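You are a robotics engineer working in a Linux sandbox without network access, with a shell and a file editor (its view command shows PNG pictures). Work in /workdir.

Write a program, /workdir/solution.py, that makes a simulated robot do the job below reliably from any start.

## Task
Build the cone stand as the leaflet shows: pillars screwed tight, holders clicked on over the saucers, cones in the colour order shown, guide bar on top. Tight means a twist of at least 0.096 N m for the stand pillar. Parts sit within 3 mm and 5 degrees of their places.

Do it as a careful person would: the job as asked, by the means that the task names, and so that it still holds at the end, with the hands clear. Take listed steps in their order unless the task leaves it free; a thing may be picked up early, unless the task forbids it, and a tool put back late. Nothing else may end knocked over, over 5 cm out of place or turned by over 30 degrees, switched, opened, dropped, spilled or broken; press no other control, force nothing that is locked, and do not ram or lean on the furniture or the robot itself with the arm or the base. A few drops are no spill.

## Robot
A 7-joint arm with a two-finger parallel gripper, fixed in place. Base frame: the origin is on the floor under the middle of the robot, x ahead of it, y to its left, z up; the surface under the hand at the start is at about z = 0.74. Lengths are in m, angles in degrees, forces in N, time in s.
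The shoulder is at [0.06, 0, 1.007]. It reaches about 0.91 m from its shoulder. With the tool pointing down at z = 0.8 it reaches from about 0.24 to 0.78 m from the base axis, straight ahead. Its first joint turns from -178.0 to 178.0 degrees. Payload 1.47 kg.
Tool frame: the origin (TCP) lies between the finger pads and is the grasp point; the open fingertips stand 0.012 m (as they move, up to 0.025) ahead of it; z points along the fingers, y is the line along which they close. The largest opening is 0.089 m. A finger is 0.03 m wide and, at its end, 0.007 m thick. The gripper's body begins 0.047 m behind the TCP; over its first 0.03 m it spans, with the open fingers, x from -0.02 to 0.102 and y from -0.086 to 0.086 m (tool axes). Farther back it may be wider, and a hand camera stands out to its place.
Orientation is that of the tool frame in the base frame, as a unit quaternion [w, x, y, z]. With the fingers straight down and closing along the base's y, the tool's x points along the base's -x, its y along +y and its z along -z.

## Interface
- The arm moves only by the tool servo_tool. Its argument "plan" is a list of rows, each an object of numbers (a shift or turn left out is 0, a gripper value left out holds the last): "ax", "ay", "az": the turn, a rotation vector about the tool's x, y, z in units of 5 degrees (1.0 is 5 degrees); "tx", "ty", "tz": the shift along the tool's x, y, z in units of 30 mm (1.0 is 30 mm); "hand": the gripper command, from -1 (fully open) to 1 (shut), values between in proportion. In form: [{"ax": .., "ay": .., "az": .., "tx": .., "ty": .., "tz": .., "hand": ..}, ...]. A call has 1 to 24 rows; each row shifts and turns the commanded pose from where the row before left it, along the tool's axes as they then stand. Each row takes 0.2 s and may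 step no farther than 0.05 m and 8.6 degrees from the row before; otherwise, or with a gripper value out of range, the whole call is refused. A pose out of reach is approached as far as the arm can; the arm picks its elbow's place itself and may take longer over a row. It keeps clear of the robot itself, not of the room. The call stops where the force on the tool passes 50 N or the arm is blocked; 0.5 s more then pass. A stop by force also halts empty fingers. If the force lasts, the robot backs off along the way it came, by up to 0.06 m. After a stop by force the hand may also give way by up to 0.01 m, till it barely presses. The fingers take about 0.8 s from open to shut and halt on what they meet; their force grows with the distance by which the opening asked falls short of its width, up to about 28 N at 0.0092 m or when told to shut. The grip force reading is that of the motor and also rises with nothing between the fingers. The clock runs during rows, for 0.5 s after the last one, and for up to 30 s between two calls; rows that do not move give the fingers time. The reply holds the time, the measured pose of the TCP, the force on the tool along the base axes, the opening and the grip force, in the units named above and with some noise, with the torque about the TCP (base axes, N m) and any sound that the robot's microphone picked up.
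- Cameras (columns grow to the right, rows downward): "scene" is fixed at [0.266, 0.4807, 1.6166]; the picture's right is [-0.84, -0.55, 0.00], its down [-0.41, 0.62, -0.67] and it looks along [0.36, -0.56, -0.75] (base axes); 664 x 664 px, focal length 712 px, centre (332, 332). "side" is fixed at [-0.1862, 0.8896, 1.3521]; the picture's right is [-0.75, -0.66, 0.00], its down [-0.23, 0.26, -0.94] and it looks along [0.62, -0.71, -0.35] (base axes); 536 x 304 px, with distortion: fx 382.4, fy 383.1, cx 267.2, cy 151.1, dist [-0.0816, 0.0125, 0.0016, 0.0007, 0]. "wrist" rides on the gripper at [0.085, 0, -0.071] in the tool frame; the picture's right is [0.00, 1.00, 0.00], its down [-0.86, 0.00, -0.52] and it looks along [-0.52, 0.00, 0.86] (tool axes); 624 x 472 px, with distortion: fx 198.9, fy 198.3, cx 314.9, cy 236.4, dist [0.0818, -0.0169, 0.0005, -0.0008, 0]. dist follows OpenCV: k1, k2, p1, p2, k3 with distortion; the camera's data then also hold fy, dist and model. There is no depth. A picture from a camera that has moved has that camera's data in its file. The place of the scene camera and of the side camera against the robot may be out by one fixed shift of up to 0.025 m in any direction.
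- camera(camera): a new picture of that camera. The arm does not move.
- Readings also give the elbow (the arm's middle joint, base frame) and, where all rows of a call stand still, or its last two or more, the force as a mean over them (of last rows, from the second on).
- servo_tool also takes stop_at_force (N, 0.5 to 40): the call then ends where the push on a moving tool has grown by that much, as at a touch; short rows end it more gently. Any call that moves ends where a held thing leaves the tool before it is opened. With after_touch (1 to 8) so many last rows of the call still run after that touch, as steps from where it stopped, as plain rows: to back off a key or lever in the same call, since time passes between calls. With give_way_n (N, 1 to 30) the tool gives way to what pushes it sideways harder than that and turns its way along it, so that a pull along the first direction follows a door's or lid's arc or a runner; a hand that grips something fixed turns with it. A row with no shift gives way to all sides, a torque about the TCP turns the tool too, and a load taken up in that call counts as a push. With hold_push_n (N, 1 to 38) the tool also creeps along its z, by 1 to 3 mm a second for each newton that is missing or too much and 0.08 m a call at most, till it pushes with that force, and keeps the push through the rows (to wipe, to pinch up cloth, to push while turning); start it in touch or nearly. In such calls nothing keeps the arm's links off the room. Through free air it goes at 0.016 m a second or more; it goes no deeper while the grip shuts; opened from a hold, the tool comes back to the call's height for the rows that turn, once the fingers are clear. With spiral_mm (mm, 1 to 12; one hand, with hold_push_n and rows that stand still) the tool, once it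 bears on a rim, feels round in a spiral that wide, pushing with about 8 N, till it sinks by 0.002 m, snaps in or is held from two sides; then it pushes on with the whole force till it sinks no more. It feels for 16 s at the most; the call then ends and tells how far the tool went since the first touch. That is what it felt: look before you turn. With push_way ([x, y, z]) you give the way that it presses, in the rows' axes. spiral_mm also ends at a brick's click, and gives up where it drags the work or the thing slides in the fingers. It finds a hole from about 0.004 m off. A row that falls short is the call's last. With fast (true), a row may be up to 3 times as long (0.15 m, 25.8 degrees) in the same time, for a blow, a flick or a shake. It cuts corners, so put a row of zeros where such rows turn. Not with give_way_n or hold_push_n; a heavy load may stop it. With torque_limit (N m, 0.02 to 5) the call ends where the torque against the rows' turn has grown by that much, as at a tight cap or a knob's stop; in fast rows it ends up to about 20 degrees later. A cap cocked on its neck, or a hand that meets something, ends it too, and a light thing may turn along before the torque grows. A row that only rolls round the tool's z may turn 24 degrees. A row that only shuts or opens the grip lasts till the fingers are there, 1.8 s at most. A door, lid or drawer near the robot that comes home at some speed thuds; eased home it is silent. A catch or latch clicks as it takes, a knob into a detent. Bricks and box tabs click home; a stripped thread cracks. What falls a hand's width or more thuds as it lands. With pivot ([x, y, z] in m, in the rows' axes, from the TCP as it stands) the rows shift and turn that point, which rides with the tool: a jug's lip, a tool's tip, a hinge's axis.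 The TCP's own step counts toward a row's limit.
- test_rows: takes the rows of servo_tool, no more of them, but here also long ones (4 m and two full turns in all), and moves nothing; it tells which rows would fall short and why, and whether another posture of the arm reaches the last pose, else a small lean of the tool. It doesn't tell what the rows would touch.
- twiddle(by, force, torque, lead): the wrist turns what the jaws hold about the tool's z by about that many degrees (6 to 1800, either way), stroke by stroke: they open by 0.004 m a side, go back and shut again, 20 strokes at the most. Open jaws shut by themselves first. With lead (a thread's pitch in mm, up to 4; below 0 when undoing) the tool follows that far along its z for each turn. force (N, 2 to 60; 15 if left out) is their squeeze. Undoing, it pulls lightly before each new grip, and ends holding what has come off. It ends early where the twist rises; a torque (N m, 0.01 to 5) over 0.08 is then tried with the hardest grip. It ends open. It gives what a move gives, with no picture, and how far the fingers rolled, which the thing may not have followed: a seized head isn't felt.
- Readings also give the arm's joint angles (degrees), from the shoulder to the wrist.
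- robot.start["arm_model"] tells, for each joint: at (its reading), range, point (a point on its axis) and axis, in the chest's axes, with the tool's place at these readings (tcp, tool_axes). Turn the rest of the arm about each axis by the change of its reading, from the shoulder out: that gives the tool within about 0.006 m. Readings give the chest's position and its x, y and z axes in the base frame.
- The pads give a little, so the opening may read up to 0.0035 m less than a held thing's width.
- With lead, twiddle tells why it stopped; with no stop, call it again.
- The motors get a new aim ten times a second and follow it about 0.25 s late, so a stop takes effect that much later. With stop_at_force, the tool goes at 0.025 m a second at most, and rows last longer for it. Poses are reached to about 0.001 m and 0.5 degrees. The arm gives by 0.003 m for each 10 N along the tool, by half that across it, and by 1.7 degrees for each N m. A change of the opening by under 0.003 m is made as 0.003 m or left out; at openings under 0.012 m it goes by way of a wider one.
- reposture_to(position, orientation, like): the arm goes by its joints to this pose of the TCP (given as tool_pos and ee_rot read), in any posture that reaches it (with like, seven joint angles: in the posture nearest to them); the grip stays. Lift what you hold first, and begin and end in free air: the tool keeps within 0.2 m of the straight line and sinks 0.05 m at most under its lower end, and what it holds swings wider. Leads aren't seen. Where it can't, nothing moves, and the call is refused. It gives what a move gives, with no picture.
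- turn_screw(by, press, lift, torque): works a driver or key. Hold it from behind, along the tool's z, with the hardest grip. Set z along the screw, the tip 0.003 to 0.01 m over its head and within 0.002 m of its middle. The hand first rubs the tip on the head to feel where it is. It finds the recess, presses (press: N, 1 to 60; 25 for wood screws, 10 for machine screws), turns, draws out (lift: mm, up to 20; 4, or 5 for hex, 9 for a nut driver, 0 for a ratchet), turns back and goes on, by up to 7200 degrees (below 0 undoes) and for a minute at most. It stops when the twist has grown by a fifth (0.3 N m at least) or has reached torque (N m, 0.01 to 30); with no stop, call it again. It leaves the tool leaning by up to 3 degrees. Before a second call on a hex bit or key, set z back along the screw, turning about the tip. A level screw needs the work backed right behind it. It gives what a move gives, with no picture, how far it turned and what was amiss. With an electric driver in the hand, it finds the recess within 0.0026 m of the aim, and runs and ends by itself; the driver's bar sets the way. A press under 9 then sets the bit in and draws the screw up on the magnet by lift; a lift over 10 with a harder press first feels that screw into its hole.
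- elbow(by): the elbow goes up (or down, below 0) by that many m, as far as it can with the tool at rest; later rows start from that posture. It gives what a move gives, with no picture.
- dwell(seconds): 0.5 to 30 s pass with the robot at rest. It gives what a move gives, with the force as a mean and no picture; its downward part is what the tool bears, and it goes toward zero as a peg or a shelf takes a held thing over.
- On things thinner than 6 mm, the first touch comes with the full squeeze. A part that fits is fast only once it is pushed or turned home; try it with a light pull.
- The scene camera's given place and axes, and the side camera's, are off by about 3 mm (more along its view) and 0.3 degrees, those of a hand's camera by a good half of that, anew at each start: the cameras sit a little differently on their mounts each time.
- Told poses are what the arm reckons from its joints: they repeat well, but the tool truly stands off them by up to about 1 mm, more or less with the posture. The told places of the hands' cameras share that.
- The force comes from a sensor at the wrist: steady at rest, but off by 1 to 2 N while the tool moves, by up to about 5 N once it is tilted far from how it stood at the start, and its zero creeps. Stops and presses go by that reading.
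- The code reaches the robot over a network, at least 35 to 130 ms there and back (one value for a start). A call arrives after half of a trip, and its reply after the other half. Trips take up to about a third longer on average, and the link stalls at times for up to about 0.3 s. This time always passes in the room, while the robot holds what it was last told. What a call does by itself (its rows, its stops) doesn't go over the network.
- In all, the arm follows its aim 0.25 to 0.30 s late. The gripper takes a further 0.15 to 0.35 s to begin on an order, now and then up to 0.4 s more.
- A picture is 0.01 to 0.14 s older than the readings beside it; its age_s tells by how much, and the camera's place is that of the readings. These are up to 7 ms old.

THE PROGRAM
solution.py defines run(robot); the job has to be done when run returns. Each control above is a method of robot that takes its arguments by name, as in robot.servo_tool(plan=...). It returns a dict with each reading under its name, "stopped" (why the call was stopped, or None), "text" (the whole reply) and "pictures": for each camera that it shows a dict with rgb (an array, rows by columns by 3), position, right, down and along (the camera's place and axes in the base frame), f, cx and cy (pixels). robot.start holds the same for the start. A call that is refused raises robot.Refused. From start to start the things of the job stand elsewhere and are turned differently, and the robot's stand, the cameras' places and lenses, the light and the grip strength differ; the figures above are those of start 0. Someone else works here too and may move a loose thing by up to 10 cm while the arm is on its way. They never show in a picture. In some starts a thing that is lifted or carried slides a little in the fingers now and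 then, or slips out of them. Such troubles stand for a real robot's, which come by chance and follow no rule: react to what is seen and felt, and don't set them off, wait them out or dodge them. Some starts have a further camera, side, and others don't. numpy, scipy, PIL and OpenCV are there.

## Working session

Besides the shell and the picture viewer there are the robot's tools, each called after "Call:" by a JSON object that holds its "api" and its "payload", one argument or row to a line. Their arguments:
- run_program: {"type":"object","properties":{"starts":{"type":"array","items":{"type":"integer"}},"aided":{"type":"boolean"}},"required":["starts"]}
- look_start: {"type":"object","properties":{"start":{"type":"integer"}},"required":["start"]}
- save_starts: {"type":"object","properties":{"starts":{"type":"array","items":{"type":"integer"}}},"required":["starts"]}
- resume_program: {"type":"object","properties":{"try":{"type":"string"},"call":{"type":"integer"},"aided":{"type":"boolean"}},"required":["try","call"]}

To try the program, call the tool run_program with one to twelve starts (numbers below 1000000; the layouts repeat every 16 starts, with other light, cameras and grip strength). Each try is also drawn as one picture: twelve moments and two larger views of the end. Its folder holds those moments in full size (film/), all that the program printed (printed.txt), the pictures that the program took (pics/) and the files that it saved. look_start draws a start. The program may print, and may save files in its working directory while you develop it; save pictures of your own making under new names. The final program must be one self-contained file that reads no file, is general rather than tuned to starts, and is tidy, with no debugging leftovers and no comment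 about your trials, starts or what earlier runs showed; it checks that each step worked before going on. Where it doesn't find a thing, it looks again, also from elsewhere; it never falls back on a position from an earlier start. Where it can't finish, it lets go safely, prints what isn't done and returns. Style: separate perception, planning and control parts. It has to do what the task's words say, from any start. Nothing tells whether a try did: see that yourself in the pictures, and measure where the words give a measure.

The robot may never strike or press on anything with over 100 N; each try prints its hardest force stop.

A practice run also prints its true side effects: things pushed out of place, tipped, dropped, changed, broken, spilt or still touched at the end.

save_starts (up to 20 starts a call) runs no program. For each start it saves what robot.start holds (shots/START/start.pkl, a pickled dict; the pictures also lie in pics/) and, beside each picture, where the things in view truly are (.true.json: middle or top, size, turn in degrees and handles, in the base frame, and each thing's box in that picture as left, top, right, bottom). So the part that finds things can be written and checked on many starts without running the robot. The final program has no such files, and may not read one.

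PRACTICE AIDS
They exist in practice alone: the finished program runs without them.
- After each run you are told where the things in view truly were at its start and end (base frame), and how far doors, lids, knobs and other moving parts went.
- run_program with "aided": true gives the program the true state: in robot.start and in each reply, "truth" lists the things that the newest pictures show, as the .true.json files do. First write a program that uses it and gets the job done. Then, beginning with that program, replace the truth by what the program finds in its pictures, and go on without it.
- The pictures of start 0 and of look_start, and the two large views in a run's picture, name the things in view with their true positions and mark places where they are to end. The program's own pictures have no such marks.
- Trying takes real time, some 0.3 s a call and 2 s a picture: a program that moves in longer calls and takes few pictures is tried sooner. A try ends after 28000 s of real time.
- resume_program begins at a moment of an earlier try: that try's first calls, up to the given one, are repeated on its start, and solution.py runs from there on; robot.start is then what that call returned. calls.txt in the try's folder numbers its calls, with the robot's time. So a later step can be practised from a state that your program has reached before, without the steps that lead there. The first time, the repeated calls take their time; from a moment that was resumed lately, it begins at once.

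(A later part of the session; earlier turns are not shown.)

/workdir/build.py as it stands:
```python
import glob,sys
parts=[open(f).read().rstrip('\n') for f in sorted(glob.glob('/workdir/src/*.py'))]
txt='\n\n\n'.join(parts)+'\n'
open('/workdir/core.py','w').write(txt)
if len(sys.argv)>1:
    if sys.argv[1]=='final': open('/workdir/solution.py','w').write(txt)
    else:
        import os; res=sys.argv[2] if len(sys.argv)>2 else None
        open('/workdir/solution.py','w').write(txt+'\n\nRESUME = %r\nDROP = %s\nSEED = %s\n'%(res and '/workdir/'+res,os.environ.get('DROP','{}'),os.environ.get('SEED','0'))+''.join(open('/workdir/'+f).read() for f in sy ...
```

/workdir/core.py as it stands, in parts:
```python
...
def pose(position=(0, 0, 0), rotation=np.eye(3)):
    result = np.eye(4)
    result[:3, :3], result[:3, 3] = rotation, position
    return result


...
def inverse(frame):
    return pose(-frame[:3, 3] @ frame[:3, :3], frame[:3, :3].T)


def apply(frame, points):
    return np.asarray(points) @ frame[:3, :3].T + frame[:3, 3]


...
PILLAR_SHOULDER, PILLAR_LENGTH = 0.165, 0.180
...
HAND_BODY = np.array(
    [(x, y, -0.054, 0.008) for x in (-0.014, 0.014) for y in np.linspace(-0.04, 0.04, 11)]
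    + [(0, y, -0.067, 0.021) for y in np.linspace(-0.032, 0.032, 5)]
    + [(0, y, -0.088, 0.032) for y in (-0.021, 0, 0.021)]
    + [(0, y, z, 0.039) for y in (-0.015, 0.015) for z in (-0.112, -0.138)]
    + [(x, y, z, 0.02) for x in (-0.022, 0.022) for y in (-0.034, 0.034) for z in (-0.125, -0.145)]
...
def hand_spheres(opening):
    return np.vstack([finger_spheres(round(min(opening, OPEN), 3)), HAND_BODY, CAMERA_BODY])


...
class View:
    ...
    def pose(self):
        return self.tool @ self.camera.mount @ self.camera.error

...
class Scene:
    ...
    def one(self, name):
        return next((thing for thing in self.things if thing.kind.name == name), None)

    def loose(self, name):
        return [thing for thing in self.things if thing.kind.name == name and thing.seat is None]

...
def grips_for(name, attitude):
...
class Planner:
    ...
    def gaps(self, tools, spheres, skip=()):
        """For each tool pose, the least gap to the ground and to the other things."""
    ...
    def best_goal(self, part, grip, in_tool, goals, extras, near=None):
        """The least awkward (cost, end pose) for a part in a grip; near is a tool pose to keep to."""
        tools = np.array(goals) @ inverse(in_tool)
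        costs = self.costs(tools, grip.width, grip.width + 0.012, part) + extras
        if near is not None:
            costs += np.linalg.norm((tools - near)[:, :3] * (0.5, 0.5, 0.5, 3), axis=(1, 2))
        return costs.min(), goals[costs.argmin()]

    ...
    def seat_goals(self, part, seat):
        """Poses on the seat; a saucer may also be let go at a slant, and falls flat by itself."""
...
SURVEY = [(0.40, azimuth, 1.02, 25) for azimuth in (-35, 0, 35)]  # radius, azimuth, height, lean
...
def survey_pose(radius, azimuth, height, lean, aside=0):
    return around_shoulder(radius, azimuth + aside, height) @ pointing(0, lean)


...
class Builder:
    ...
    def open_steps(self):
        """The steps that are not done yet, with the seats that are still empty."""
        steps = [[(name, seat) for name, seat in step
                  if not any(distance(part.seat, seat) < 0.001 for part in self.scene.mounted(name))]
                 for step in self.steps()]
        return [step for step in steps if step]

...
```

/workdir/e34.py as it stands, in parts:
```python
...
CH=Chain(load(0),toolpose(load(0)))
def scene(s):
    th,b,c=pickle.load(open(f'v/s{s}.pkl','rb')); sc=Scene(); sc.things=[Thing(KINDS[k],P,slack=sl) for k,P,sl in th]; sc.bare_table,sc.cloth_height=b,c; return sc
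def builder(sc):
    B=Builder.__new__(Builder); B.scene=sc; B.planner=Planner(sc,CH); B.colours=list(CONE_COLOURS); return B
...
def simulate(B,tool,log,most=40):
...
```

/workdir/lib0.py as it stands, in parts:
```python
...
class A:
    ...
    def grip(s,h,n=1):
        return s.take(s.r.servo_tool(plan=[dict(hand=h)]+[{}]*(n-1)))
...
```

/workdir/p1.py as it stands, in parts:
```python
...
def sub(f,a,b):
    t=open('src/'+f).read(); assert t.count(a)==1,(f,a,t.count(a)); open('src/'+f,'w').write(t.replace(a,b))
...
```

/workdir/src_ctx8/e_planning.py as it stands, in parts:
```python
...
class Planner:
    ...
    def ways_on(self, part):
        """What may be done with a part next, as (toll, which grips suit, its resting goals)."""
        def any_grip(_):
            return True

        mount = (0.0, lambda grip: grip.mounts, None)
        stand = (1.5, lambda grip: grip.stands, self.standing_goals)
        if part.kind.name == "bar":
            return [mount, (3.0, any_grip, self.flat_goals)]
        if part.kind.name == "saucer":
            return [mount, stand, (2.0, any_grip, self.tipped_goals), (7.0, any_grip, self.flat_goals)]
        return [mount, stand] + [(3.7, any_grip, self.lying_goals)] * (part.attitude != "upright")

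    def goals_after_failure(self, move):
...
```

```bash
cd /workdir && ps aux --sort=-%cpu | head -5; cat dv.py | head -20; timeout 100 python -c "
import faulthandler,sys; faulthandler.dump_traceback_later(60,exit=True)
sys.argv=['e34.py','0']
exec(open('e34.py').read())
" 2>&1 | tail -20
```

```text
USER       PID %CPU %MEM    VSZ   RSS TTY      STAT START   TIME COMMAND
root         1  0.4  0.3  67212 14652 ?        S<Ll Dec28   5:58 /process_api --firecracker-init --addr 0.0.0.0:2024 --max-ws-buffer-size 32768 --block-local-connections --log-vsock-port 5002 --control-vsock-port 5001 --listen-vsock-port 2024 --tcp-readiness-only --auth-required
root      7755  0.4  0.0      0     0 ?        I    Dec28   0:23 [kdamond.0]
root        51  0.2  0.0      0     0 ?        S    Dec28   3:18 [kswapd0]
import subprocess; subprocess.run(['python','/workdir/build.py'])
from tools import *
import core as S, time
from core import *
def wrap(angle): return (angle + 180.0) % 360.0 - 180.0
def toolpose(o): return pose(o['tool_pos'],qmat(o['ee_rot']))
def dviews(s,ns):
    o=load(s); cam=Camera(o['pictures']['wrist'],toolpose(o))
    return [oview(cam,ds(s,n)) for n in ns]
def oview(cam,o,w=None): return View(cam,o['pictures']['wrist'],o['tool_pos'],o.get('width',w or .089))
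def dtruth(s):
    T={}
    for n in range(9):
        for t in ds(s,n)['truth']: T[(t['name'],round(t['centre'][0]/.02),round(t['centre'][1]/.02))]=t
    return list(T.values())
CC=dict(table=(0,120,0),wood=(200,140,60),white=(255,255,255),grey=(150,150,190),black=(0,0,0),cloth=(0,80,255),teal=(0,220,220),red=(255,0,0),yellow=(255,255,0))
def classes(v):
    im=sum(v.likely[k][...,None]*np.array(c) for k,c in CC.items())+(1-sum(v.likely[k] for k in CC))[...,None]*np.array([255,0,255])
    return np.uint8(np.clip(im*(0.5+0.5*v.free[...,None]),0,255))
def draw(v,things,k=1,others=None):
Timeout (0:01:00)!
Thread 0x00007f44dc6d3780 (most recent call first):
  File "/workdir/core.py", line 1577 in gaps
  File "/workdir/core.py", line 1602 in costs
  File "/workdir/core.py", line 1632 in best_goal
  File "/workdir/core.py", line 1772 in plan
  File "<string>", line 21 in simulate
  File "<string>", line 39 in <module>
  File "<string>", line 4 in <module>
```

```bash
cd /workdir && sed -n '/def seat_goals/,/def room_round/p' src/e_planning.py; cat src/b_kit.py | sed -n '1,200p' | grep -n -i "seat\|spindle\|stud" | head -30
```

```text
    def seat_goals(self, part, seat):
        """Poses on the seat; a saucer may also be let go at a slant, and falls flat by itself."""
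        seated = self.scene.one("base").pose @ seat
        spins = (0, 180) if part.kind.name == "bar" else range(0, 360, 15)
        ways = list(itertools.product(spins, both_ways(0, 7, 14) if part.kind.name == "saucer" else [0]))
        goals = [seated @ shift(z=0.0005 * abs(slant)) @ turn("z", spin) @ turn("y", slant)
                 for spin, slant in ways]
        return goals, np.array([abs(slant) / 4 for _, slant in ways])

    def room_round(self, spots, part):
8:SPINDLES = [(x, 0.005) for x in (-0.075, 0.0, 0.075)]  # left to right, lettering in front
9:STUDS = [(x, 0.005) for x in (-0.128, 0.128)]
11:SPINDLE_TOP, STUD_TOP = 0.068, 0.025
75:             + [Solid(lathe((0.003, BASE_TOP), (0.003, SPINDLE_TOP), sides=8, at=at))
76:                for at in SPINDLES]
77:             + [Solid(lathe((0.004, BASE_TOP), (0.004, STUD_TOP), sides=8, at=at)) for at in STUDS],
82:             [Ring(0.0064, 0.0085, x) for x, _ in SPINDLES] + [Ring(0.004, 0.008, x) for x, _ in STUDS]),
121:    seat: np.ndarray = None  # once mounted, its pose in the frame of the base
```

```bash
cd /workdir && cat > e66.py <<'EOF'
from e34 import *
import core
sc=scene(0); pl=Planner(sc,CH); B=builder(sc)
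base=sc.one('base')
steps=B.open_steps()
for st in steps: print([(n,np.round(s[:3,3],4).tolist()) for n,s in st])
EOF
timeout 100 python e66.py
```

```text
[('pillar', [-0.128, 0.005, 0.016]), ('pillar', [0.128, 0.005, 0.016])]
[('saucer', [-0.075, 0.005, 0.016]), ('saucer', [0.0, 0.005, 0.016]), ('saucer', [0.075, 0.005, 0.016])]
[('holder', [-0.075, 0.005, 0.02]), ('holder', [0.0, 0.005, 0.02]), ('holder', [0.075, 0.005, 0.02])]
[('red cone', [-0.075, 0.005, 0.02]), ('teal cone', [0.0, 0.005, 0.02]), ('yellow cone', [0.075, 0.005, 0.02])]
[('bar', [0.0, 0.005, 0.181])]
```

```bash
cd /workdir && cat > e66.py <<'EOF'
from e34 import *
import core
NEW=core.HAND_BODY.copy()
OLD=np.array(
    [(x, y, -0.054, 0.008) for x in (-0.014, 0.014) for y in np.linspace(-0.04, 0.04, 11)]
    + [(0, y, -0.067, 0.021) for y in np.linspace(-0.032, 0.032, 5)]
    + [(0, y, -0.088, 0.032) for y in (-0.021, 0, 0.021)]
    + [(0, y, z, 0.039) for y in (-0.015, 0.015) for z in (-0.112, -0.138)]
    + [(0, 0, z, 0.046) for z in (-0.17, -0.2, -0.23)]
    + [(0, -0.04, -0.165, 0.018)]
    + [(-0.043, y, z, 0.016) for y in (-0.007, 0.007) for z in (-0.093, -0.111)])
sc=scene(int(sys.argv[1])); pl=Planner(sc,CH); B=builder(sc)
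base=sc.one('base'); steps=B.open_steps()
for p,(n,s) in zip(sc.loose('pillar'),steps[0]): p.pose=base.pose@s; p.seat=s
for name,si in (('saucer',1),('holder',2)):
  part=sc.loose(name)[0]
  for k in (0,2):
    seat=steps[si][k][1]; pil=base.pose@steps[0][k//2][1]
    for g in grips_for(name,'upright'):
        if not g.mounts or g.cost>0.75: continue
        goals,ex=pl.seat_goals(part,seat); out=[]
        for M in (OLD,NEW):
            core.HAND_BODY=M
            c,goal=pl.best_goal(part,g,g.in_tool,goals,ex); t=goal@inverse(g.in_tool)
            gp=pl.gaps(t[None],hand_spheres(g.width+.012),[part])[1][0]
            out.append('%.2f gap %.1f top %s'%(c,gp*1e3,np.round(apply(inverse(t)@pil,(0,0,PILLAR_LENGTH))*1e3).tolist()))
        print(name,k,'lean %.0f off %.0f g%.2f'%(np.degrees(np.arcsin(g.in_tool[0,2])),g.in_tool[0,3]*1e3,g.cost),out)
EOF
timeout 200 python e66.py 0 | cut -c1-170 | head -70
```

```text
saucer 0 lean 20 off -11 g0.71 ['2.93 gap 4.0 top [65.0, -37.0, -140.0]', '2.93 gap 4.0 top [65.0, -37.0, -140.0]']
saucer 0 lean 20 off -4 g0.72 ['2.75 gap 7.4 top [72.0, -37.0, -139.0]', '2.75 gap 7.4 top [72.0, -37.0, -139.0]']
saucer 0 lean 20 off -4 g0.50 ['3.16 gap 6.0 top [72.0, -37.0, -140.0]', '3.16 gap 6.0 top [72.0, -37.0, -140.0]']
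saucer 0 lean 20 off 3 g0.71 ['3.78 gap 4.4 top [68.0, -46.0, -143.0]', '3.78 gap 4.4 top [68.0, -46.0, -143.0]']
saucer 0 lean 13 off -10 g0.54 ['2.18 gap 4.1 top [67.0, -37.0, -143.0]', '2.18 gap 4.1 top [67.0, -37.0, -143.0]']
saucer 0 lean 13 off -3 g0.55 ['2.22 gap 2.8 top [64.0, -46.0, -144.0]', '2.22 gap 2.8 top [64.0, -46.0, -144.0]']
saucer 0 lean 13 off -3 g0.33 ['2.67 gap 5.7 top [53.0, -37.0, -148.0]', '3.73 gap 1.8 top [61.0, -26.0, -147.0]']
saucer 0 lean 13 off 4 g0.54 ['2.83 gap 6.9 top [49.0, -46.0, -149.0]', '2.85 gap 6.6 top [60.0, -37.0, -148.0]']
saucer 0 lean 7 off -8 g0.61 ['1.37 gap 3.3 top [59.0, -27.0, -147.0]', '1.78 gap 2.2 top [59.0, -27.0, -147.0]']
saucer 0 lean 7 off -8 g0.39 ['1.82 gap 2.4 top [51.0, -37.0, -150.0]', '1.86 gap 2.1 top [59.0, -27.0, -149.0]']
saucer 0 lean 7 off -1 g0.62 ['1.09 gap 7.0 top [58.0, -37.0, -147.0]', '1.14 gap 4.0 top [58.0, -37.0, -147.0]']
saucer 0 lean 7 off -1 g0.40 ['1.54 gap 3.0 top [47.0, -46.0, -150.0]', '1.56 gap 3.9 top [58.0, -37.0, -148.0]']
saucer 0 lean 7 off -1 g0.17 ['2.23 gap 2.9 top [47.0, -46.0, -151.0]', '2.25 gap 3.7 top [58.0, -37.0, -150.0]']
saucer 0 lean 7 off 6 g0.61 ['1.90 gap 4.6 top [54.0, -46.0, -150.0]', '1.90 gap 2.2 top [54.0, -46.0, -150.0]']
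saucer 0 lean 7 off 6 g0.39 ['3.96 gap 2.0 top [74.0, -46.0, -141.0]', '3.96 gap 2.0 top [74.0, -46.0, -141.0]']
saucer 0 lean 0 off -7 g0.66 ['2.35 gap 6.7 top [-55.0, -46.0, -145.0]', '2.44 gap 6.9 top [-81.0, 0.0, -141.0]']
saucer 0 lean 0 off -7 g0.43 ['2.58 gap 6.8 top [-55.0, -46.0, -146.0]', '2.69 gap 6.8 top [-81.0, 0.0, -143.0]']
saucer 0 lean 0 off -7 g0.21 ['2.94 gap 3.9 top [52.0, -37.0, -146.0]', '2.96 gap 4.7 top [-66.0, -37.0, -146.0]']
saucer 0 lean 0 off -0 g0.45 ['2.24 gap 10.4 top [59.0, -37.0, -143.0]', '2.57 gap 5.4 top [59.0, -37.0, -143.0]']
saucer 0 lean 0 off -0 g0.22 ['2.44 gap 8.9 top [59.0, -37.0, -145.0]', '2.60 gap 5.3 top [59.0, -37.0, -145.0]']
saucer 0 lean 0 off -0 g0.00 ['2.73 gap 7.4 top [59.0, -37.0, -146.0]', '2.73 gap 5.1 top [59.0, -37.0, -146.0]']
saucer 0 lean 0 off 7 g0.66 ['2.34 gap 6.7 top [55.0, -46.0, -145.0]', '2.35 gap 9.5 top [66.0, -37.0, -143.0]']
saucer 0 lean 0 off 7 g0.43 ['2.58 gap 6.8 top [55.0, -46.0, -146.0]', '2.60 gap 8.0 top [66.0, -37.0, -145.0]']
saucer 0 lean 0 off 7 g0.21 ['2.94 gap 6.5 top [55.0, -46.0, -148.0]', '2.96 gap 6.5 top [66.0, -37.0, -146.0]']
saucer 0 lean -7 off -6 g0.61 ['1.91 gap 4.6 top [-54.0, -46.0, -150.0]', '1.91 gap 2.2 top [-54.0, -46.0, -150.0]']
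saucer 0 lean -7 off -6 g0.39 ['3.95 gap 2.0 top [-74.0, -46.0, -141.0]', '3.95 gap 2.0 top [-74.0, -46.0, -141.0]']
saucer 0 lean -7 off 1 g0.62 ['1.09 gap 7.0 top [-58.0, -37.0, -147.0]', '1.60 gap 2.6 top [-58.0, -37.0, -147.0]']
saucer 0 lean -7 off 1 g0.40 ['1.55 gap 3.0 top [-47.0, -46.0, -150.0]', '1.62 gap 2.6 top [-58.0, -37.0, -148.0]']
saucer 0 lean -7 off 1 g0.17 ['2.23 gap 2.9 top [-47.0, -46.0, -151.0]', '2.25 gap 2.5 top [-58.0, -37.0, -150.0]']
saucer 0 lean -7 off 8 g0.61 ['1.61 gap 2.6 top [-51.0, -37.0, -148.0]', '2.55 gap 6.8 top [-86.0, 0.0, -133.0]']
saucer 0 lean -7 off 8 g0.39 ['1.83 gap 2.4 top [-51.0, -37.0, -150.0]', '2.76 gap 4.7 top [-71.0, -37.0, -138.0]']
saucer 0 lean -13 off -4 g0.54 ['2.84 gap 6.9 top [-49.0, -46.0, -149.0]', '3.05 gap 3.5 top [-60.0, -37.0, -148.0]']
saucer 0 lean -13 off 3 g0.55 ['2.22 gap 2.8 top [-64.0, -46.0, -144.0]', '2.22 gap 2.8 top [-64.0, -46.0, -144.0]']
saucer 0 lean -13 off 3 g0.33 ['2.68 gap 5.7 top [-53.0, -37.0, -148.0]', '3.77 gap 3.1 top [-83.0, -46.0, -133.0]']
saucer 0 lean -13 off 10 g0.54 ['2.17 gap 4.1 top [-67.0, -37.0, -143.0]', '2.17 gap 3.8 top [-67.0, -37.0, -143.0]']
saucer 0 lean -20 off -3 g0.71 ['3.77 gap 4.4 top [-68.0, -46.0, -143.0]', '3.77 gap 4.4 top [-68.0, -46.0, -143.0]']
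saucer 0 lean -20 off 4 g0.72 ['2.74 gap 7.4 top [-72.0, -37.0, -139.0]', '2.74 gap 5.3 top [-72.0, -37.0, -139.0]']
saucer 0 lean -20 off 4 g0.50 ['3.15 gap 6.0 top [-72.0, -37.0, -140.0]', '3.15 gap 5.2 top [-72.0, -37.0, -140.0]']
saucer 0 lean -20 off 11 g0.71 ['2.92 gap 4.0 top [-65.0, -37.0, -140.0]', '3.10 gap 3.4 top [-65.0, -37.0, -140.0]']
saucer 2 lean 20 off -11 g0.71 ['2.92 gap 4.0 top [65.0, 37.0, -140.0]', '2.92 gap 4.0 top [65.0, 37.0, -140.0]']
saucer 2 lean 20 off -4 g0.72 ['2.74 gap 7.4 top [72.0, 37.0, -139.0]', '2.74 gap 7.4 top [72.0, 37.0, -139.0]']
saucer 2 lean 20 off -4 g0.50 ['3.15 gap 6.0 top [72.0, 37.0, -140.0]', '3.15 gap 6.0 top [72.0, 37.0, -140.0]']
saucer 2 lean 20 off 3 g0.71 ['3.77 gap 4.4 top [68.0, 46.0, -143.0]', '3.77 gap 4.4 top [68.0, 46.0, -143.0]']
saucer 2 lean 13 off -10 g0.54 ['2.17 gap 4.1 top [67.0, 37.0, -143.0]', '2.17 gap 4.1 top [67.0, 37.0, -143.0]']
saucer 2 lean 13 off -3 g0.55 ['2.21 gap 2.8 top [64.0, 46.0, -144.0]', '2.21 gap 2.8 top [64.0, 46.0, -144.0]']
saucer 2 lean 13 off -3 g0.33 ['2.66 gap 5.7 top [53.0, 37.0, -148.0]', '3.72 gap 1.8 top [61.0, 26.0, -147.0]']
saucer 2 lean 13 off 4 g0.54 ['2.83 gap 6.9 top [49.0, 46.0, -149.0]', '2.84 gap 6.6 top [60.0, 37.0, -148.0]']
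saucer 2 lean 7 off -8 g0.61 ['1.36 gap 3.3 top [59.0, 26.0, -147.0]', '1.77 gap 2.2 top [59.0, 26.0, -147.0]']
saucer 2 lean 7 off -8 g0.39 ['1.81 gap 2.4 top [51.0, 37.0, -150.0]', '1.85 gap 2.1 top [59.0, 26.0, -149.0]']
saucer 2 lean 7 off -1 g0.62 ['1.08 gap 7.0 top [58.0, 37.0, -147.0]', '1.13 gap 4.0 top [58.0, 37.0, -147.0]']
saucer 2 lean 7 off -1 g0.40 ['1.54 gap 3.0 top [47.0, 46.0, -150.0]', '1.55 gap 3.9 top [58.0, 37.0, -148.0]']
saucer 2 lean 7 off -1 g0.17 ['2.22 gap 2.9 top [47.0, 46.0, -151.0]', '2.24 gap 3.7 top [58.0, 37.0, -150.0]']
saucer 2 lean 7 off 6 g0.61 ['1.90 gap 4.6 top [54.0, 46.0, -150.0]', '1.90 gap 2.2 top [54.0, 46.0, -150.0]']
saucer 2 lean 7 off 6 g0.39 ['3.95 gap 2.0 top [74.0, 46.0, -141.0]', '3.95 gap 2.0 top [74.0, 46.0, -141.0]']
saucer 2 lean 0 off -7 g0.66 ['2.35 gap 6.7 top [-55.0, 46.0, -145.0]', '2.46 gap 6.9 top [-81.0, -0.0, -141.0]']
saucer 2 lean 0 off -7 g0.43 ['2.59 gap 6.8 top [-55.0, 46.0, -146.0]', '2.71 gap 6.8 top [-81.0, -0.0, -143.0]']
saucer 2 lean 0 off -7 g0.21 ['2.93 gap 3.9 top [52.0, 37.0, -146.0]', '2.97 gap 4.7 top [-66.0, 37.0, -146.0]']
saucer 2 lean 0 off -0 g0.45 ['2.23 gap 10.4 top [59.0, 37.0, -143.0]', '2.56 gap 5.4 top [59.0, 37.0, -143.0]']
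saucer 2 lean 0 off -0 g0.22 ['2.43 gap 8.9 top [59.0, 37.0, -145.0]', '2.59 gap 5.3 top [59.0, 37.0, -145.0]']
saucer 2 lean 0 off -0 g0.00 ['2.72 gap 7.4 top [59.0, 37.0, -146.0]', '2.72 gap 5.1 top [59.0, 37.0, -146.0]']
saucer 2 lean 0 off 7 g0.66 ['2.34 gap 9.5 top [66.0, 37.0, -143.0]', '2.34 gap 9.5 top [66.0, 37.0, -143.0]']
saucer 2 lean 0 off 7 g0.43 ['2.57 gap 6.8 top [55.0, 46.0, -146.0]', '2.59 gap 8.0 top [66.0, 37.0, -145.0]']
saucer 2 lean 0 off 7 g0.21 ['2.93 gap 6.5 top [55.0, 46.0, -148.0]', '2.95 gap 6.5 top [66.0, 37.0, -146.0]']
saucer 2 lean -7 off -6 g0.61 ['1.91 gap 4.6 top [-54.0, 46.0, -150.0]', '1.91 gap 2.2 top [-54.0, 46.0, -150.0]']
saucer 2 lean -7 off -6 g0.39 ['3.96 gap 2.0 top [-74.0, 46.0, -141.0]', '3.96 gap 2.0 top [-74.0, 46.0, -141.0]']
saucer 2 lean -7 off 1 g0.62 ['1.10 gap 7.0 top [-58.0, 37.0, -147.0]', '1.61 gap 2.6 top [-58.0, 37.0, -147.0]']
saucer 2 lean -7 off 1 g0.40 ['1.55 gap 3.0 top [-47.0, 46.0, -150.0]', '1.63 gap 2.6 top [-58.0, 37.0, -148.0]']
saucer 2 lean -7 off 1 g0.17 ['2.24 gap 2.9 top [-47.0, 46.0, -151.0]', '2.26 gap 2.5 top [-58.0, 37.0, -150.0]']
saucer 2 lean -7 off 8 g0.61 ['1.62 gap 2.6 top [-51.0, 37.0, -148.0]', '2.57 gap 6.8 top [-86.0, -0.0, -133.0]']
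saucer 2 lean -7 off 8 g0.39 ['1.84 gap 2.4 top [-51.0, 37.0, -150.0]', '2.77 gap 4.7 top [-71.0, 37.0, -138.0]']
```

```bash
cd /workdir && timeout 100 python -c "
from e34 import *
class L(list):
    def append(s,x): print(x,'%.0f'%(time.time()-t0),flush=True)
t0=time.time()
simulate(builder(scene(0)),survey_pose(*SURVEY[0]),L())
" 2>&1 | tail -20
```

```text
pil0.0^10 0
pil1.6^5 1
sau*1.9^4 8
sau*1.7^3 16
sau*1.7^3 24
sau*1.7^3 33
sau*1.7^3 41
sau*1.7^3 49
sau*1.7^3 57
sau*1.7^3 65
sau*1.7^3 73
sau*1.7^3 81
sau*1.7^3 89
sau*1.7^3 96
```

```bash
cd /workdir && cat src/g_job.py | sed -n '1,330p'
```

```text
# ======================================================================================
# The job
# ======================================================================================

SURVEY = [(0.40, azimuth, 1.02, 25) for azimuth in (-35, 0, 35)]  # radius, azimuth, height, lean
SURVEY += [(0.66, azimuth, 1.0, 18) for azimuth in (35, 0, -35)]
STRAIGHT_WRIST = [(0.55, 1.15, 40), (0.6, 1.15, 55), (0.62, 1.3, 70)]  # radius, height, lean
TIGHT_TORQUE = 0.13
LEAST_TURN = 720.0  # a pillar that stops sooner has jammed on its thread
LEAD_INS = {"pillar": 0.005, "holder": 0.030}  # how far over their seats they stand till fastened
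PIN_PECKS, STUD_PECKS = lattice(0.0016, 0.0033), lattice(0.0011, 0.003)  # where a hole is felt for
MOST_TROUBLES, MOST_MOVES = 30, 120
MOST_FAILURES = 6  # with one part in the hand


def survey_pose(radius, azimuth, height, lean, aside=0):
    return around_shoulder(radius, azimuth + aside, height) @ pointing(0, lean)


def free_pose(tool):
    """A pose high over the table, on the side where the tool is."""
    return survey_pose(0.42, np.clip(bearing(tool[:3, 3] - SHOULDER), -35, 35), 1.06, 0)


def is_at(part, place):
    return distance(part.pose, place) < 0.003 and part.tilt < 6


class Builder:
    def __init__(self, robot):
        self.arm, self.scene = Arm(robot), Scene()
        self.planner = Planner(self.scene, Chain(robot.start, self.arm.tool))
        self.asides = itertools.cycle((0, 10, -10))
        self.colours = None
        self.move = None  # the one under way
        self.stale = False  # whether the table has to be looked over again
        self.unfastened = None  # a part that stands on the base, yet to be screwed or pressed home
        self.turned = 0.0  # how far that part has been screwed
        self.dead_ends = 0  # how often no move was found

    # ----- looking and travelling -----

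    def has_lost_grip(self):
        return self.scene.held and self.arm.opening < self.move.grip.width - 0.008

    def check_grip(self):
        if self.has_lost_grip():
            raise Trouble(f"the {self.scene.held.kind.name} has slipped")

    def look(self):
        self.check_grip()
        view = self.arm.view()
        if self.scene.held:
            self.scene.track_held(view)
            view.leave_out(self.scene.held)
        return view

    def watch(self):
        """A new view, which must agree with what is known of the loose parts."""
        view = self.look()
        if part := self.scene.moved_part(view):
            raise Moved(f"the {part.kind.name} has left its place")
        return view

    def watch_base(self, earlier=()):
        view = self.watch()
        if not self.scene.track_base([*earlier, view]):
            raise Moved("the base is not where it was")
        return view

    def travel(self, goal):
        legs = self.planner.route(self.arm.tool, goal, self.arm.opening, self.arm.joints)
        if legs is None:
            raise Trouble("there is no clear way for the hand")
        self.arm.traverse([tool for leg in legs for tool in leg + leg[-1:]])

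    def untwist(self):
        """Brings the arm back to its plain posture, high over the table."""
        arm = self.arm
        if not arm.is_twisted():
            return
        free = shift(z=0.08 if self.scene.held else 0.0) @ free_pose(arm.tool)
        try:
            self.travel(lifted(arm.tool, free[2, 3]) if arm.is_flipped() else free)
        except Trouble:
            self.check_grip()
        arm.climb(free[2, 3] - 0.02)
        if not arm.reposture(free):
            azimuth = bearing(free[:3, 3] - SHOULDER)
            if any(arm.reposture(survey_pose(radius, azimuth, *rest))
                   for radius, *rest in STRAIGHT_WRIST):
                arm.reposture(free)

    def survey(self):
        """Views of the whole table, from other places than the last time."""
        views, aside = [], next(self.asides)
        for place in SURVEY[:3 if self.scene.held else 6]:
            self.travel(survey_pose(*place, aside))
            views.append(self.look())
        return views

    def base_views(self):
        views = []
        for heading in (-90, 0, 90):
            place = shift(*self.scene.one("base").middle[:2], 1.0)
            self.travel(place @ pointing(heading, 10) @ shift(-0.02))
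            views.append(self.look())
        return views

    def explore(self):
        """Finds all things, calibrates the camera on them and reads the leaflet."""
        scene, views = self.scene, []
        self.arm.reposture(free_pose(self.arm.tool))
        for _ in range(3):
            views = views[-9:] + self.survey()
            scene.take_stock(views)
            base, leaflet = scene.one("base"), scene.one("leaflet")
            if base and leaflet:
                views += self.base_views()
                scene.calibrate(views)
                scene.take_stock(views)
                self.colours = read_colour_order(leaflet, views) or self.colours
            if self.colours and not scene.missing():
                break
        if not self.colours:
            raise Trouble("the base was not found, or the leaflet could not be read")

    # ----- handling one part -----

    def close_in(self, move):
        """Brings the open hand over a part, looking at it twice; returns the pose to grasp it in."""
        part, arm = move.part, self.arm
        self.untwist()
        arm.open_to(move.opening)
        views, tool = [], move.pick
        for height in (0.11, 0.04):
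            hover = lifted(tool, tool[2, 3] + height)
            with self.planner.attempt(tool):
                if views:
                    arm.move([hover], 0.015)
                else:
                    self.travel(hover)
            views.append(self.watch())
            if not self.scene.refine(part, views):
                raise Moved(f"the {part.kind.name} is not where it was")
            tool = spun_like(part, move.pick @ move.grip.in_tool) @ inverse(move.grip.in_tool)
        return tool, views

    def pick(self, move, seats):
        """Takes a part, unless a close look shows it the other way round, or already on a seat."""
        part, arm = move.part, self.arm
        tool, views = self.close_in(move)
        if self.scene.tell_ends(part, views):
            return
        for name, seat in seats:
            seated = self.scene.one("base").pose @ seat
            if name == part.kind.name and name not in LEAD_INS and is_at(part, seated):
                part.seat = seat
                return
        with self.planner.attempt(tool):
            arm.align(shift(z=arm.tool[2, 3] - tool[2, 3]) @ tool)
            if arm.lower(tool) > 0.003:
                raise Trouble(f"the hand met something on its way to the {part.kind.name}")
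            arm.shut()
            if abs(arm.opening - move.grip.width) > 0.005:
                arm.open_to(max(move.opening, arm.opening + 0.01))
                raise Trouble(f"the fingers did not get the {part.kind.name}")
        part.pose = move.origin = tool @ move.grip.in_tool
        self.move = move
        self.scene.grasp(part, arm.tool)
        arm.lift(0.04)
        self.look()

    def release(self, play):
        self.check_grip()
        self.arm.open_to(self.arm.opening + play)
        self.scene.release(self.arm.tool)

    def bring_over(self, move, height):
        """Carries the held part to just over that height above its goal; returns the goal."""
        arm, views = self.arm, []
        for stage in range(3):
            goal = self.planner.goal_of(move, arm.tool if stage else None)
            if goal is None:
                raise Trouble(f"there is no room to put the {move.part.kind.name} down as it is held")
            tool = goal @ inverse(self.scene.in_tool)
            hover = lifted(tool, tool[2, 3] + height + (0.008 if stage else 0.035))
            if stage == 0 or angle_between(hover[:3, 0], arm.tool[:3, 0]) > 12:
                self.travel(hover)
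            elif stage == 1 and (left := arm.lower(hover)) > 0.002:
                self.scene.note_sag(arm.tool, left + 0.008)
                arm.lift(0.008)
            else:
                arm.align(hover)
            if stage < 2:
                views.append(self.watch() if move.goals else self.watch_base(views))
        return goal

    def set_down(self, move):
        part, goal = move.part, self.bring_over(move, 0.0)
        if self.arm.lower(shift(z=-0.008) @ goal @ inverse(self.scene.in_tool), 3.0) > 0.016:
            raise Moved(f"the {part.kind.name} met something on its way down")
        self.release(0.018)
        part.pose, part.slack = goal, FLAT
        self.arm.rise(0.06)
        self.stale = part.tilt > 3 or move.failures > 0  # it may topple or roll

    def thread_on(self, tool, entry, lead_in):
        """Lowers the held part along its pin, whose tip meets it at entry over the tool's goal."""
        goal, on_pin = shift(z=-0.003) @ tool, 0.003 + (entry + lead_in) / 2
        left = self.arm.lower(goal)
        for count, offset in enumerate(PIN_PECKS):
            self.check_grip()
            if left < lead_in + 0.008 or (left < on_pin and count >= 2):
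                break
            left = self.arm.peck(pose(offset) @ goal)
        return left < on_pin

    def find_stud(self, tool):
        """Pecks about with the held pillar till it sinks deeper than where it met the stud's top."""
        goal = shift(z=-0.003) @ tool
        top = self.arm.peck(goal @ shift(y=0.004))
        for offset in STUD_PECKS:
            self.check_grip()
            sunk = top - self.arm.peck(pose(offset) @ goal)
            if abs(sunk) > 0.003:  # if it is higher, it has slid; if much deeper, it is beside the stud
                return 0 < sunk < 0.0075
            top -= min(sunk, 0)
        return False

    def mount(self, move):
        part, base, name = move.part, self.scene.one("base"), family(move.part.kind)
        entry, lead_in = ENTRY_HEIGHTS[name] - move.seat[2, 3], LEAD_INS.get(name, 0.0)
        goal = self.bring_over(move, entry)
        tool = goal @ inverse(self.scene.in_tool)
        if not (self.find_stud(tool) if name == "pillar" else self.thread_on(tool, entry, lead_in)):
            raise Trouble(f"the {part.kind.name} did not go on")
        self.release(0.022 if name == "pillar" else 0.012)
        if not part.kind.round:
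            move.seat = inverse(base.pose) @ goal
        if lead_in:
            self.note_unfastened(move)
        else:
            self.arm.rise(0.07)
            if not self.scene.confirm_seated(part, move.seat, self.watch_base()):
                raise Trouble(f"the {part.kind.name} is not seen on its seat")
            part.seat = move.seat
            self.scene.follow_base()

    def note_unfastened(self, move):
        move.part.seat = move.seat @ shift(z=LEAD_INS[move.part.kind.name])
        self.unfastened, self.turned = move.part, 0.0
        self.scene.follow_base()

    def fasten(self, part):
        home = self.screw_tight(part) if part.kind.name == "pillar" else self.click_home(part)
        part.seat, self.unfastened = self.move.seat if home else None, None
        self.scene.follow_base()
        if not home:
            raise Trouble(f"the {part.kind.name} could not be fastened")
        self.arm.rise(0.07)
        self.watch_base()

    def screw_tight(self, pillar):
        """Turns a pillar down by its head till the torque rises; False if it never does."""
        arm = self.arm
        if distance(arm.tool, self.planner.screwing_pose(pillar)) > 0.005 or not arm.is_set_to_roll():
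            arm.rise(0.07)
            arm.open_to(0.04)
            self.travel(shift(z=0.06) @ self.planner.screwing_pose(pillar))
            self.watch_base()
            tool = self.planner.screwing_pose(pillar)
            arm.align(shift(z=arm.tool[2, 3] - tool[2, 3]) @ tool)
            if arm.lower(tool) > 0.003:
                raise Trouble("the hand met something on its way to the pillar")
        for _ in range(5):
            angle, tight = arm.screw(1800, TIGHT_TORQUE)
            self.turned += angle
            if tight and self.turned > LEAST_TURN:
                return True
            if tight:
                arm.screw(-self.turned - 120, 2 * TIGHT_TORQUE)
                self.turned = 0.0
        return False

    def click_home(self, holder):
        """Presses a holder down with the shut fingertips; False if it is not on its spindle."""
        arm, base = self.arm, self.scene.one("base")
        arm.rise(0.04)
        arm.shut()
        tool = self.planner.press_pose(base.pose @ self.move.seat, holder)
        if tool is None:
            raise Trouble("there is no room to press the holder")
        self.travel(shift(z=0.045) @ tool)
        arm.align(shift(z=0.04) @ tool)
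        arm.lower(shift(z=-0.002) @ tool)
        if arm.tool[2, 3] > tool[2, 3] + 0.003:
            snapped = arm.press()
            if arm.tool[2, 3] > tool[2, 3] + 0.003:
                raise Trouble("the holder does not go home")
            if snapped:
                return True
        arm.rise(0.07)
        return self.scene.confirm_seated(holder, self.move.seat, self.look())

    # ----- when things go wrong -----

    def let_go(self):
        """Frees the hand; what it may still hold is first lowered onto whatever lies under it."""
        arm = self.arm
        arm.shut()
        if arm.opening > 0.002:
            arm.lower(shift(z=TABLE + 0.02 - arm.tool[2, 3]) @ arm.tool, 2.0)
            arm.open_to(arm.opening + 0.025)
        self.scene.release(arm.tool)

    def shove_free(self, parts):
        """Moves a part that cannot be gripped a little way, with the shut fingertips."""
        arm, shoves = self.arm, list(filter(None, map(self.planner.plan_shove, parts)))
        if not shoves:
            return
        _, part, tool, way = min(shoves, key=lambda shove: shove.cost)
        self.planner.setbacks.append(tool)
        self.untwist()
        arm.shut()
        self.travel(lifted(tool, tool[2, 3] + 0.06))
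        before = part.middle
        if self.scene.refine(part, [self.watch()]):
            tool = pose(part.middle - before) @ tool
            arm.align(shift(z=0.02) @ tool)
```

```bash
cd /workdir && cat src/g_job.py | sed -n '330,760p'
```

```text
            arm.align(shift(z=0.02) @ tool)
            if arm.lower(tool) < 0.01:
                arm.shove(way)

    def leave_caught(self):
        """Lets go of a part that cannot be lifted; if it has taken hold on a pin, it stays there."""
        part, base = self.scene.held, self.scene.one("base")
        self.release(0.02)
        for name, seat in self.open_steps()[0]:
            if name in LEAD_INS and np.linalg.norm((part.pose - base.pose @ seat)[:2, 3]) < 0.01:
                self.move.seat = seat
                self.note_unfastened(self.move)

    def recover(self, trouble):
        """Gets the hand clear; looks the table over again, unless a held part only needs a new try."""
        arm, scene, move = self.arm, self.scene, self.move
        if isinstance(trouble, Caught) and not self.has_lost_grip():
            self.leave_caught()
        if scene.held and not self.has_lost_grip():
            arm.lift(0.05)
        if self.has_lost_grip() or (scene.held and move.failures >= MOST_FAILURES):
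            self.let_go()
        if not scene.held:
            arm.follow([lifted(arm.tool, arm.tool[2, 3] + 0.07)], 0.012)
        self.untwist()
        if self.stale or isinstance(trouble, Moved) or not scene.held:
            self.look_over()
        if scene.held:
            self.planner.setbacks.append(move.pick)
            move.failures += 1
            move.goals = self.planner.goals_after_failure(move)

    def look_over(self):
        """Finds the loose things anew; a part that fell may also have landed on its pin."""
        self.stale, base = True, self.scene.one("base")
        hints = [Thing(KINDS[name], base.pose @ seat @ shift(z=LEAD_INS.get(name, 0.0)))
                 for name, seat in self.open_steps()[0]]
        views = self.survey()
        self.scene.take_stock(views, hints)
        if self.scene.missing() and not self.scene.held:
            self.scene.take_stock(views + self.survey() + self.base_views(), hints)
        self.stale = False

    def give_up(self):
        """Puts down what the hand holds, and takes the hand clear."""
        arm = self.arm
        if self.scene.held:
            try:
                self.move.goals = self.planner.any_goals(self.scene.held)
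                self.set_down(self.move)
            except Trouble:
                self.let_go()
        arm.follow([lifted(arm.tool, max(arm.tool[2, 3], 1.0))], 0.012)

    # ----- the steps -----

    def steps(self):
        """The leaflet's steps, each a list of (kind of part, its seat in the frame of the base)."""
        steps = [[("pillar", at) for at in STUDS], [("saucer", at) for at in SPINDLES],
                 [("holder", at) for at in SPINDLES],
                 [(colour + " cone", at) for colour, at in zip(self.colours, SPINDLES)],
                 [("bar", SPINDLES[1])]]
        return [[(name, shift(*at, SEAT_HEIGHTS[family(KINDS[name])])) for name, at in step]
                for step in steps]

    def open_steps(self):
        """The steps that are not done yet, with the seats that are still empty."""
        steps = [[(name, seat) for name, seat in step
                  if not any(distance(part.seat, seat) < 0.001 for part in self.scene.mounted(name))]
                 for step in self.steps()]
        return [step for step in steps if step]

    def advance(self, seats):
        """Makes the easiest move towards filling one of the seats."""
        if not (self.scene.held or self.unfastened):
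            parts = [part for name in dict(seats) for part in self.scene.loose(name)]
            moves = [self.planner.plan(part, [seat for name, seat in seats if name == part.kind.name])
                     for part in parts]
            if not any(moves):
                self.dead_ends += 1
                if self.dead_ends > 1:
                    self.shove_free(parts)
                raise Trouble("no part for the next step is found within reach")
            self.pick(min(filter(None, moves), key=lambda move: move.cost), seats)
        if self.scene.held:
            (self.set_down if self.move.goals else self.mount)(self.move)
        if self.unfastened:
            self.fasten(self.unfastened)

    def build(self):
        self.explore()
        troubles, trouble = 0, None
        for _ in range(MOST_MOVES):
            if not self.open_steps():
                self.arm.follow([lifted(self.arm.tool, self.arm.tool[2, 3] + 0.08)], 0.02)
                return
            try:
                if trouble:
                    self.recover(trouble)
                elif self.stale:
                    self.look_over()
                else:
                    self.advance(self.open_steps()[0])
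                trouble = None
            except Trouble as new_trouble:
                troubles, trouble = troubles + 1, new_trouble
                if troubles > MOST_TROUBLES:
                    raise
        raise Trouble("it takes too many moves")

    def undone(self):
        if not self.colours:
            return ["all parts"]
        return [name for step in self.open_steps() for name, _ in step]


def run(robot):
    builder = Builder(robot)
    try:
        builder.build()
    except (Trouble, robot.Refused) as reason:
        builder.give_up()
        print(f"Stopped: {reason}. Not mounted: {', '.join(builder.undone()) or 'nothing'}.")
    else:
        print("The cone stand is built.")
```

```bash
cd /workdir && cat > p2.py <<'EOF'
from p1 import *
sub('e_planning.py',"""        mount = (0.0, lambda grip: grip.mounts, None)
        stand = (1.5, lambda grip: grip.stands, self.standing_goals)
        if part.kind.name == "bar":
            return [mount, (3.0, any_grip, self.flat_goals)]
        if part.kind.name == "saucer":
            return [mount, stand, (2.0, any_grip, self.tipped_goals), (7.0, any_grip, self.flat_goals)]
        return [mount, stand] + [(3.7, any_grip, self.lying_goals)] * (part.attitude != "upright")
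""","""        idle = 3.5 if part.attitude == "upright" else 0.0  # it gains little by being put down again
        mount = (0.0, lambda grip: grip.mounts, None)
        stand = (idle + 1.5, lambda grip: grip.stands, self.standing_goals)
        if part.kind.name == "bar":
            return [mount, (3.5, any_grip, self.flat_goals)]
        if part.kind.name == "saucer":
            return [mount, stand, (idle + 2.0, any_grip, self.tipped_goals),
                    (7.0, any_grip, self.flat_goals)]
        return [mount, stand] + [(3.7, any_grip, self.lying_goals)] * (part.attitude != "upright")
""")
EOF
python p2.py; python build.py; (timeout 270 python e34.py 0 1 2 3 4 5  > a.log 2>&1 & timeout 270 python e34.py 8 9 10 11 12 13 > b.log 2>&1; wait); cut -c1-200 a.log b.log
```

```text
0 True 31s pil0.0^10 pil1.6^5 sau1.9^12 sau1.3^10 sau2.3^12 hol*4.2^4 hol0.9^10 hol*3.6^4 hol0.2^10 hol*5.0^3 hol0.9^10 con0.2^10 con0.7^10 con0.7^10 bar0.6^23
1 True 33s pil0.0^6 pil1.6^5 sau1.9^12 sau1.2^10 sau1.9^10 hol*3.6^4 hol0.8^10 hol*4.4^4 hol0.2^10 hol*4.4^3 hol0.8^10 con0.6^10 con0.7^10 con*3.4^7 con0.2^10 bar0.6^23
2 True 34s pil0.0^5 pil1.0^5 sau2.2^10 sau1.1^10 sau1.8^10 hol*5.0^4 hol*3.4^3 hol0.9^10 hol*5.1^4 hol*3.4^3 hol0.2^10 hol*5.1^4 hol*3.4^3 hol0.8^10 con0.2^10 con0.6^10 con*5.8^5 con*3.3^4 con0.8^10 b
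3 True 38s pil0.0^5 pil0.5^6 sau1.9^12 sau1.2^10 sau1.9^12 hol*3.6^3 hol0.8^10 hol*5.0^13 hol*3.4^3 hol0.2^10 hol*5.3^4 hol*3.5^3 hol0.8^10 con0.1^10 con0.6^10 con*6.5^5 con*3.1^4 con0.7^10 bar0.2^23
4 True 35s pil0.0^10 pil0.5^6 sau1.9^12 sau1.2^12 sau2.1^10 hol*4.0^3 hol0.9^10 hol*5.1^5 hol*3.4^3 hol0.2^10 hol*5.3^4 hol*3.4^3 hol0.9^10 con0.7^10 con1.1^10 con*3.4^11 con0.2^10 bar0.2^23
5 True 34s pil0.0^6 pil1.6^5 sau1.8^10 sau1.2^10 sau2.3^10 hol*3.6^4 hol0.8^10 hol*5.0^3 hol*3.5^3 hol0.2^10 hol*5.0^4 hol*3.4^3 hol0.9^10 con0.2^10 con0.6^16 con0.7^10 bar0.5^23
8 True 34s pil0.0^5 pil1.0^5 sau1.9^12 sau1.2^10 sau2.1^10 hol*5.0^4 hol*3.6^3 hol0.9^10 hol*6.3^4 hol*3.6^3 hol0.2^10 hol*6.7^3 hol*3.6^3 hol0.9^10 con0.7^10 con0.7^10 con*3.3^5 con0.2^10 bar0.2^23
9 True 35s pil0.0^6 pil1.0^6 sau1.9^12 sau1.2^10 sau1.9^12 hol*3.6^3 hol0.8^10 hol*5.0^4 hol*3.4^3 hol0.2^10 hol*6.0^4 hol*3.4^4 hol0.8^10 con0.7^10 con0.7^10 con*3.5^9 con0.2^10 bar0.2^23
10 True 23s pil0.0^5 pil0.5^5 sau2.2^10 sau1.1^10 sau2.1^10 hol*3.8^3 hol0.9^10 hol*4.0^4 hol0.2^10 hol*5.1^4 hol*3.4^3 hol0.8^10 con0.2^10 con0.5^10 con1.5^10 bar0.1^23
11 True 33s pil0.0^6 pil0.5^8 sau1.9^14 sau1.3^10 sau2.2^10 hol*3.7^4 hol0.8^10 hol*3.6^4 hol0.2^10 hol*5.1^4 hol*3.4^3 hol0.8^10 con0.2^10 con0.7^10 con0.7^10 bar0.1^23
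12 True 27s pil0.0^6 pil0.5^5 sau1.9^10 sau1.2^10 sau2.1^10 hol*3.8^4 hol0.8^10 hol*4.0^4 hol0.2^10 [J6 5 J7 127] hol*4.2^6 hol0.9^10 con0.2^10 con0.8^10 con1.1^10 bar0.1^23
13 True 33s pil0.0^5 pil1.6^6 sau2.2^10 sau1.1^10 sau2.0^10 hol*3.6^3 hol0.9^10 hol*5.0^4 hol*3.5^3 hol0.2^10 hol*5.1^3 hol*3.5^3 hol0.8^10 con0.2^10 con0.5^10 con*5.8^7 con*3.1^4 con0.8^12 bar0.5^23
```

```bash
cd /workdir && cp -r src src_ctx9 && DROP="{'stop':'holder'}" python build.py dev.py runs/044_start80/c0138.pkl && cat lg.sh
```

```text
#!/bin/bash
# compact log view
cut -c1-${W:-230} $1/log.txt | grep -v "servo_tool {} " | grep -v CHECKPOINT | sed -E "s/ +/ /g; s/servo_tool \{'stop_at_force': ([0-9.]+)\}/guard\1/; s/stopped in row [0-9]+: //; s/'//g; s/ True / /"
```

Call:
{"api": "resume_program", "payload": {
  "try": "044_start80",
  "call": 138,
  "aided": true
}}

```text
start 80: the program ran to its end; ended at 518 s after 32 calls; force stops 0; side effects: none; picture: runs/047_start80/film.png
truly, at the start (base frame, m): cone stand base middle [0.646, -0.101, 0.774], turned -96.0 degrees; cone saucer middle [0.468, 0.174, 0.754], turned -169.0 degrees; overlocker cone middle [0.711, 0.288, 0.799], turned -75.0 degrees; cone saucer middle [0.619, 0.17, 0.755], turned -109.0 degrees; overlocker cone middle [0.546, 0.261, 0.799], turned 91.0 degrees; cone saucer middle [0.712, 0.15, 0.755], turned 90.0 degrees; overlocker cone middle [0.617, 0.25, 0.799], turned 90.0 degrees; thread guide bar middle [0.617, -0.455, 0.761], turned 0.0 degrees; stand pillar middle [0.637, -0.385, 0.839], turned 90.0 degrees; stand pillar middle [0.717, -0.385, 0.839], turned 90.0 degrees; cone holder middle [0.554, -0.373, 0.764], turned -87.0 degrees; cone holder middle [0.489,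 -0.345, 0.764], turned -175.0 degrees; cone holder middle [0.538, -0.239, 0.755], turned 45.0 degrees; cone parts board middle [0.617, 0.2, 0.744], turned -90.0 degrees; blue sample shorts middle [0.599, 0.443, 0.771], its own corners (two of the hem, then the upper outer ends) [[0.558, 0.403, 0.741], [0.685, 0.431, 0.742], [0.65, 0.481, 0.741], [0.514, 0.49, 0.741]], the middle of its top edge [0.603, 0.551, 0.744], 23% lying open
truly, at the end (base frame, m): cone stand base middle [0.646, -0.101, 0.774], turned -96.0 degrees; cone saucer middle [0.643, -0.175, 0.762], turned -41.0 degrees; overlocker cone middle [0.711, 0.288, 0.799], turned -75.0 degrees; cone saucer middle [0.651, -0.102, 0.762], turned 137.0 degrees; overlocker cone middle [0.546, 0.261, 0.799], turned 91.0 degrees; cone saucer middle [0.659, -0.027, 0.762], turned 26.0 degrees; overlocker cone middle [0.617, 0.25, 0.799], turned 90.0 degrees; thread guide bar middle [0.617, -0.455, 0.761], turned 0.0 degrees; stand pillar middle [0.665, 0.026, 0.846], turned 161.0 degrees; stand pillar middle [0.637, -0.228, 0.846], turned 76.0 degrees; cone holder middle [0.554, -0.373, 0.764], turned -87.0 degrees; cone holder middle [0.489, -0.345, 0.764], turned -175.0 degrees; cone holder middle [0.538, -0.239, 0.755], turned 45.0 degrees; cone stand leaflet middle [0.862, -0.089, 0.873], turned -90.0 degrees; pillar parts board middle [0.617, -0.38, 0.749], turned -90.0 degrees; cone parts board middle [0.617, 0.2, 0.744], turned -90.0 degrees
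RuntimeError: stopped as asked at holder
end 170 {}
```

```bash
cd /workdir && W=170 ./lg.sh runs/047_start80 | head -50
```

```text
 138 0.0 PICK saucer [ 0.651 -0.102 0.762] mount cost 1.8 lean 0 w 0.058
 141 462.0 v1 refine saucer m0.48 err [ 1. -0.1 0. ] tilt 0/0
 143 463.8 v2 refine saucer m0.45 err [ 0.9 -0.1 0. ] tilt 0/0
 143 463.8 ends False 0.99
 143 463.8 PICK saucer [0.469 0.175 0.754] mount cost 2.3 lean 10 w 0.058
 148 479.9 v3 refine saucer m0.38 err [ 0.8 -0. -0. ] tilt 17/17
 150 481.7 v4 refine saucer m0.37 err [ 0.6 -0.4 0.1] tilt 17/17
 150 481.7 ends False 0.75
 154 487.4 guard4.0 [0.4632, 0.1741, 0.7749] F [-0.1, -0.2, 0.0] w 0.0776 J2 12 J3 6 J7 -141 
 154 487.4 lowered, left 0.1 mm, xy off [-0.9 0.5]
 156 491.9 guard5.0 [0.4627, 0.1735, 0.8151] F [0.1, -0.1, -0.5] w 0.0576 J2 5 J3 8 J7 -146 
 157 491.9 v5 held s0.32 saucer m0.49 err [ 0.1 -0.9 0.1] tilt 17/17 <- [ 0.1 -0.5 0.1] tilt 17/17
 161 504.5 v6 held s0.33 saucer m0.40 err [0.7 0.1 0.7] tilt 0/0 <- [0.6 0.1 0.7] tilt 0/0
 161 504.5 v6 track base m0.55 err [ 1. 0.7 -0. ] tilt 0/0 yaw -0.2
 162 507.2 guard4.0 [0.6425, -0.1754, 0.8436] F [0.1, -0.1, -0.3] w 0.0576 J2 30 J3 -10 J7 35 
 162 507.2 lowered, left 0.0 mm, xy off [-0.3 -0.5]
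 166 509.6 v7 held s0.32 saucer m0.43 err [ 0.9 -0. -0.1] tilt 0/0 <- [ 0.8 -0.1 -0.1] tilt 0/0
 166 509.6 v7 track base m0.61 err [ 1. 0.5 -0.1] tilt 0/0 yaw -0.2
 167 515.0 guard4.0 [0.6427, -0.1748, 0.784] F [-0.2, -0.3, 0.4] w 0.0576 J2 36 J3 -9 J7 35 TOUCH
 167 515.0 lowered, left 3.5 mm, xy off [-0.1 0.2]
 170 518.1 v8 track base m0.58 err [ 1.3 0.5 -0.1] tilt 0/0 yaw -0.1
 170 518.1 v8 seated saucer m0.37 err [ 0.8 -0.3 0.3] tilt 0/0
Traceback (most recent call last):
 File "solution.py", line 2695, in run
 try: _run(robot)
 ~~~~^^^^^^^
 File "solution.py", line 2575, in run
 builder.build()
 ~~~~~~~~~~~~~^^
 File "solution.py", line 2558, in build
 self.advance(self.open_steps()[0])
 ~~~~~~~~~~~~^^^^^^^^^^^^^^^^^^^^^^
 File "solution.py", line 2631, in g
 if before: before(s, *a)
 ~~~~~~^^^^^^^
 File "solution.py", line 2664, in _ckpt
 if DROP.get(stop) == a[0][0][0]: raise RuntimeError(stopped as asked at  + DROP[stop])
 ^^^^^^^^^^^^^^^^^^^^^^^^^^^^^^^^^^^^^^^^^^^^^^^^^^^^^^^^^
RuntimeError: stopped as asked at holder
 170 518.1 END real 84 s cpu 10
```

```bash
cd /workdir && python build.py final && awk 'length>105' solution.py | wc -l && wc -l solution.py && grep -n "open(\|pickle\|truth\|print(" solution.py
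```

```text
0
2580 solution.py
2578:        print(f"Stopped: {reason}. Not mounted: {', '.join(builder.undone()) or 'nothing'}.")
2580:        print("The cone stand is built.")
```

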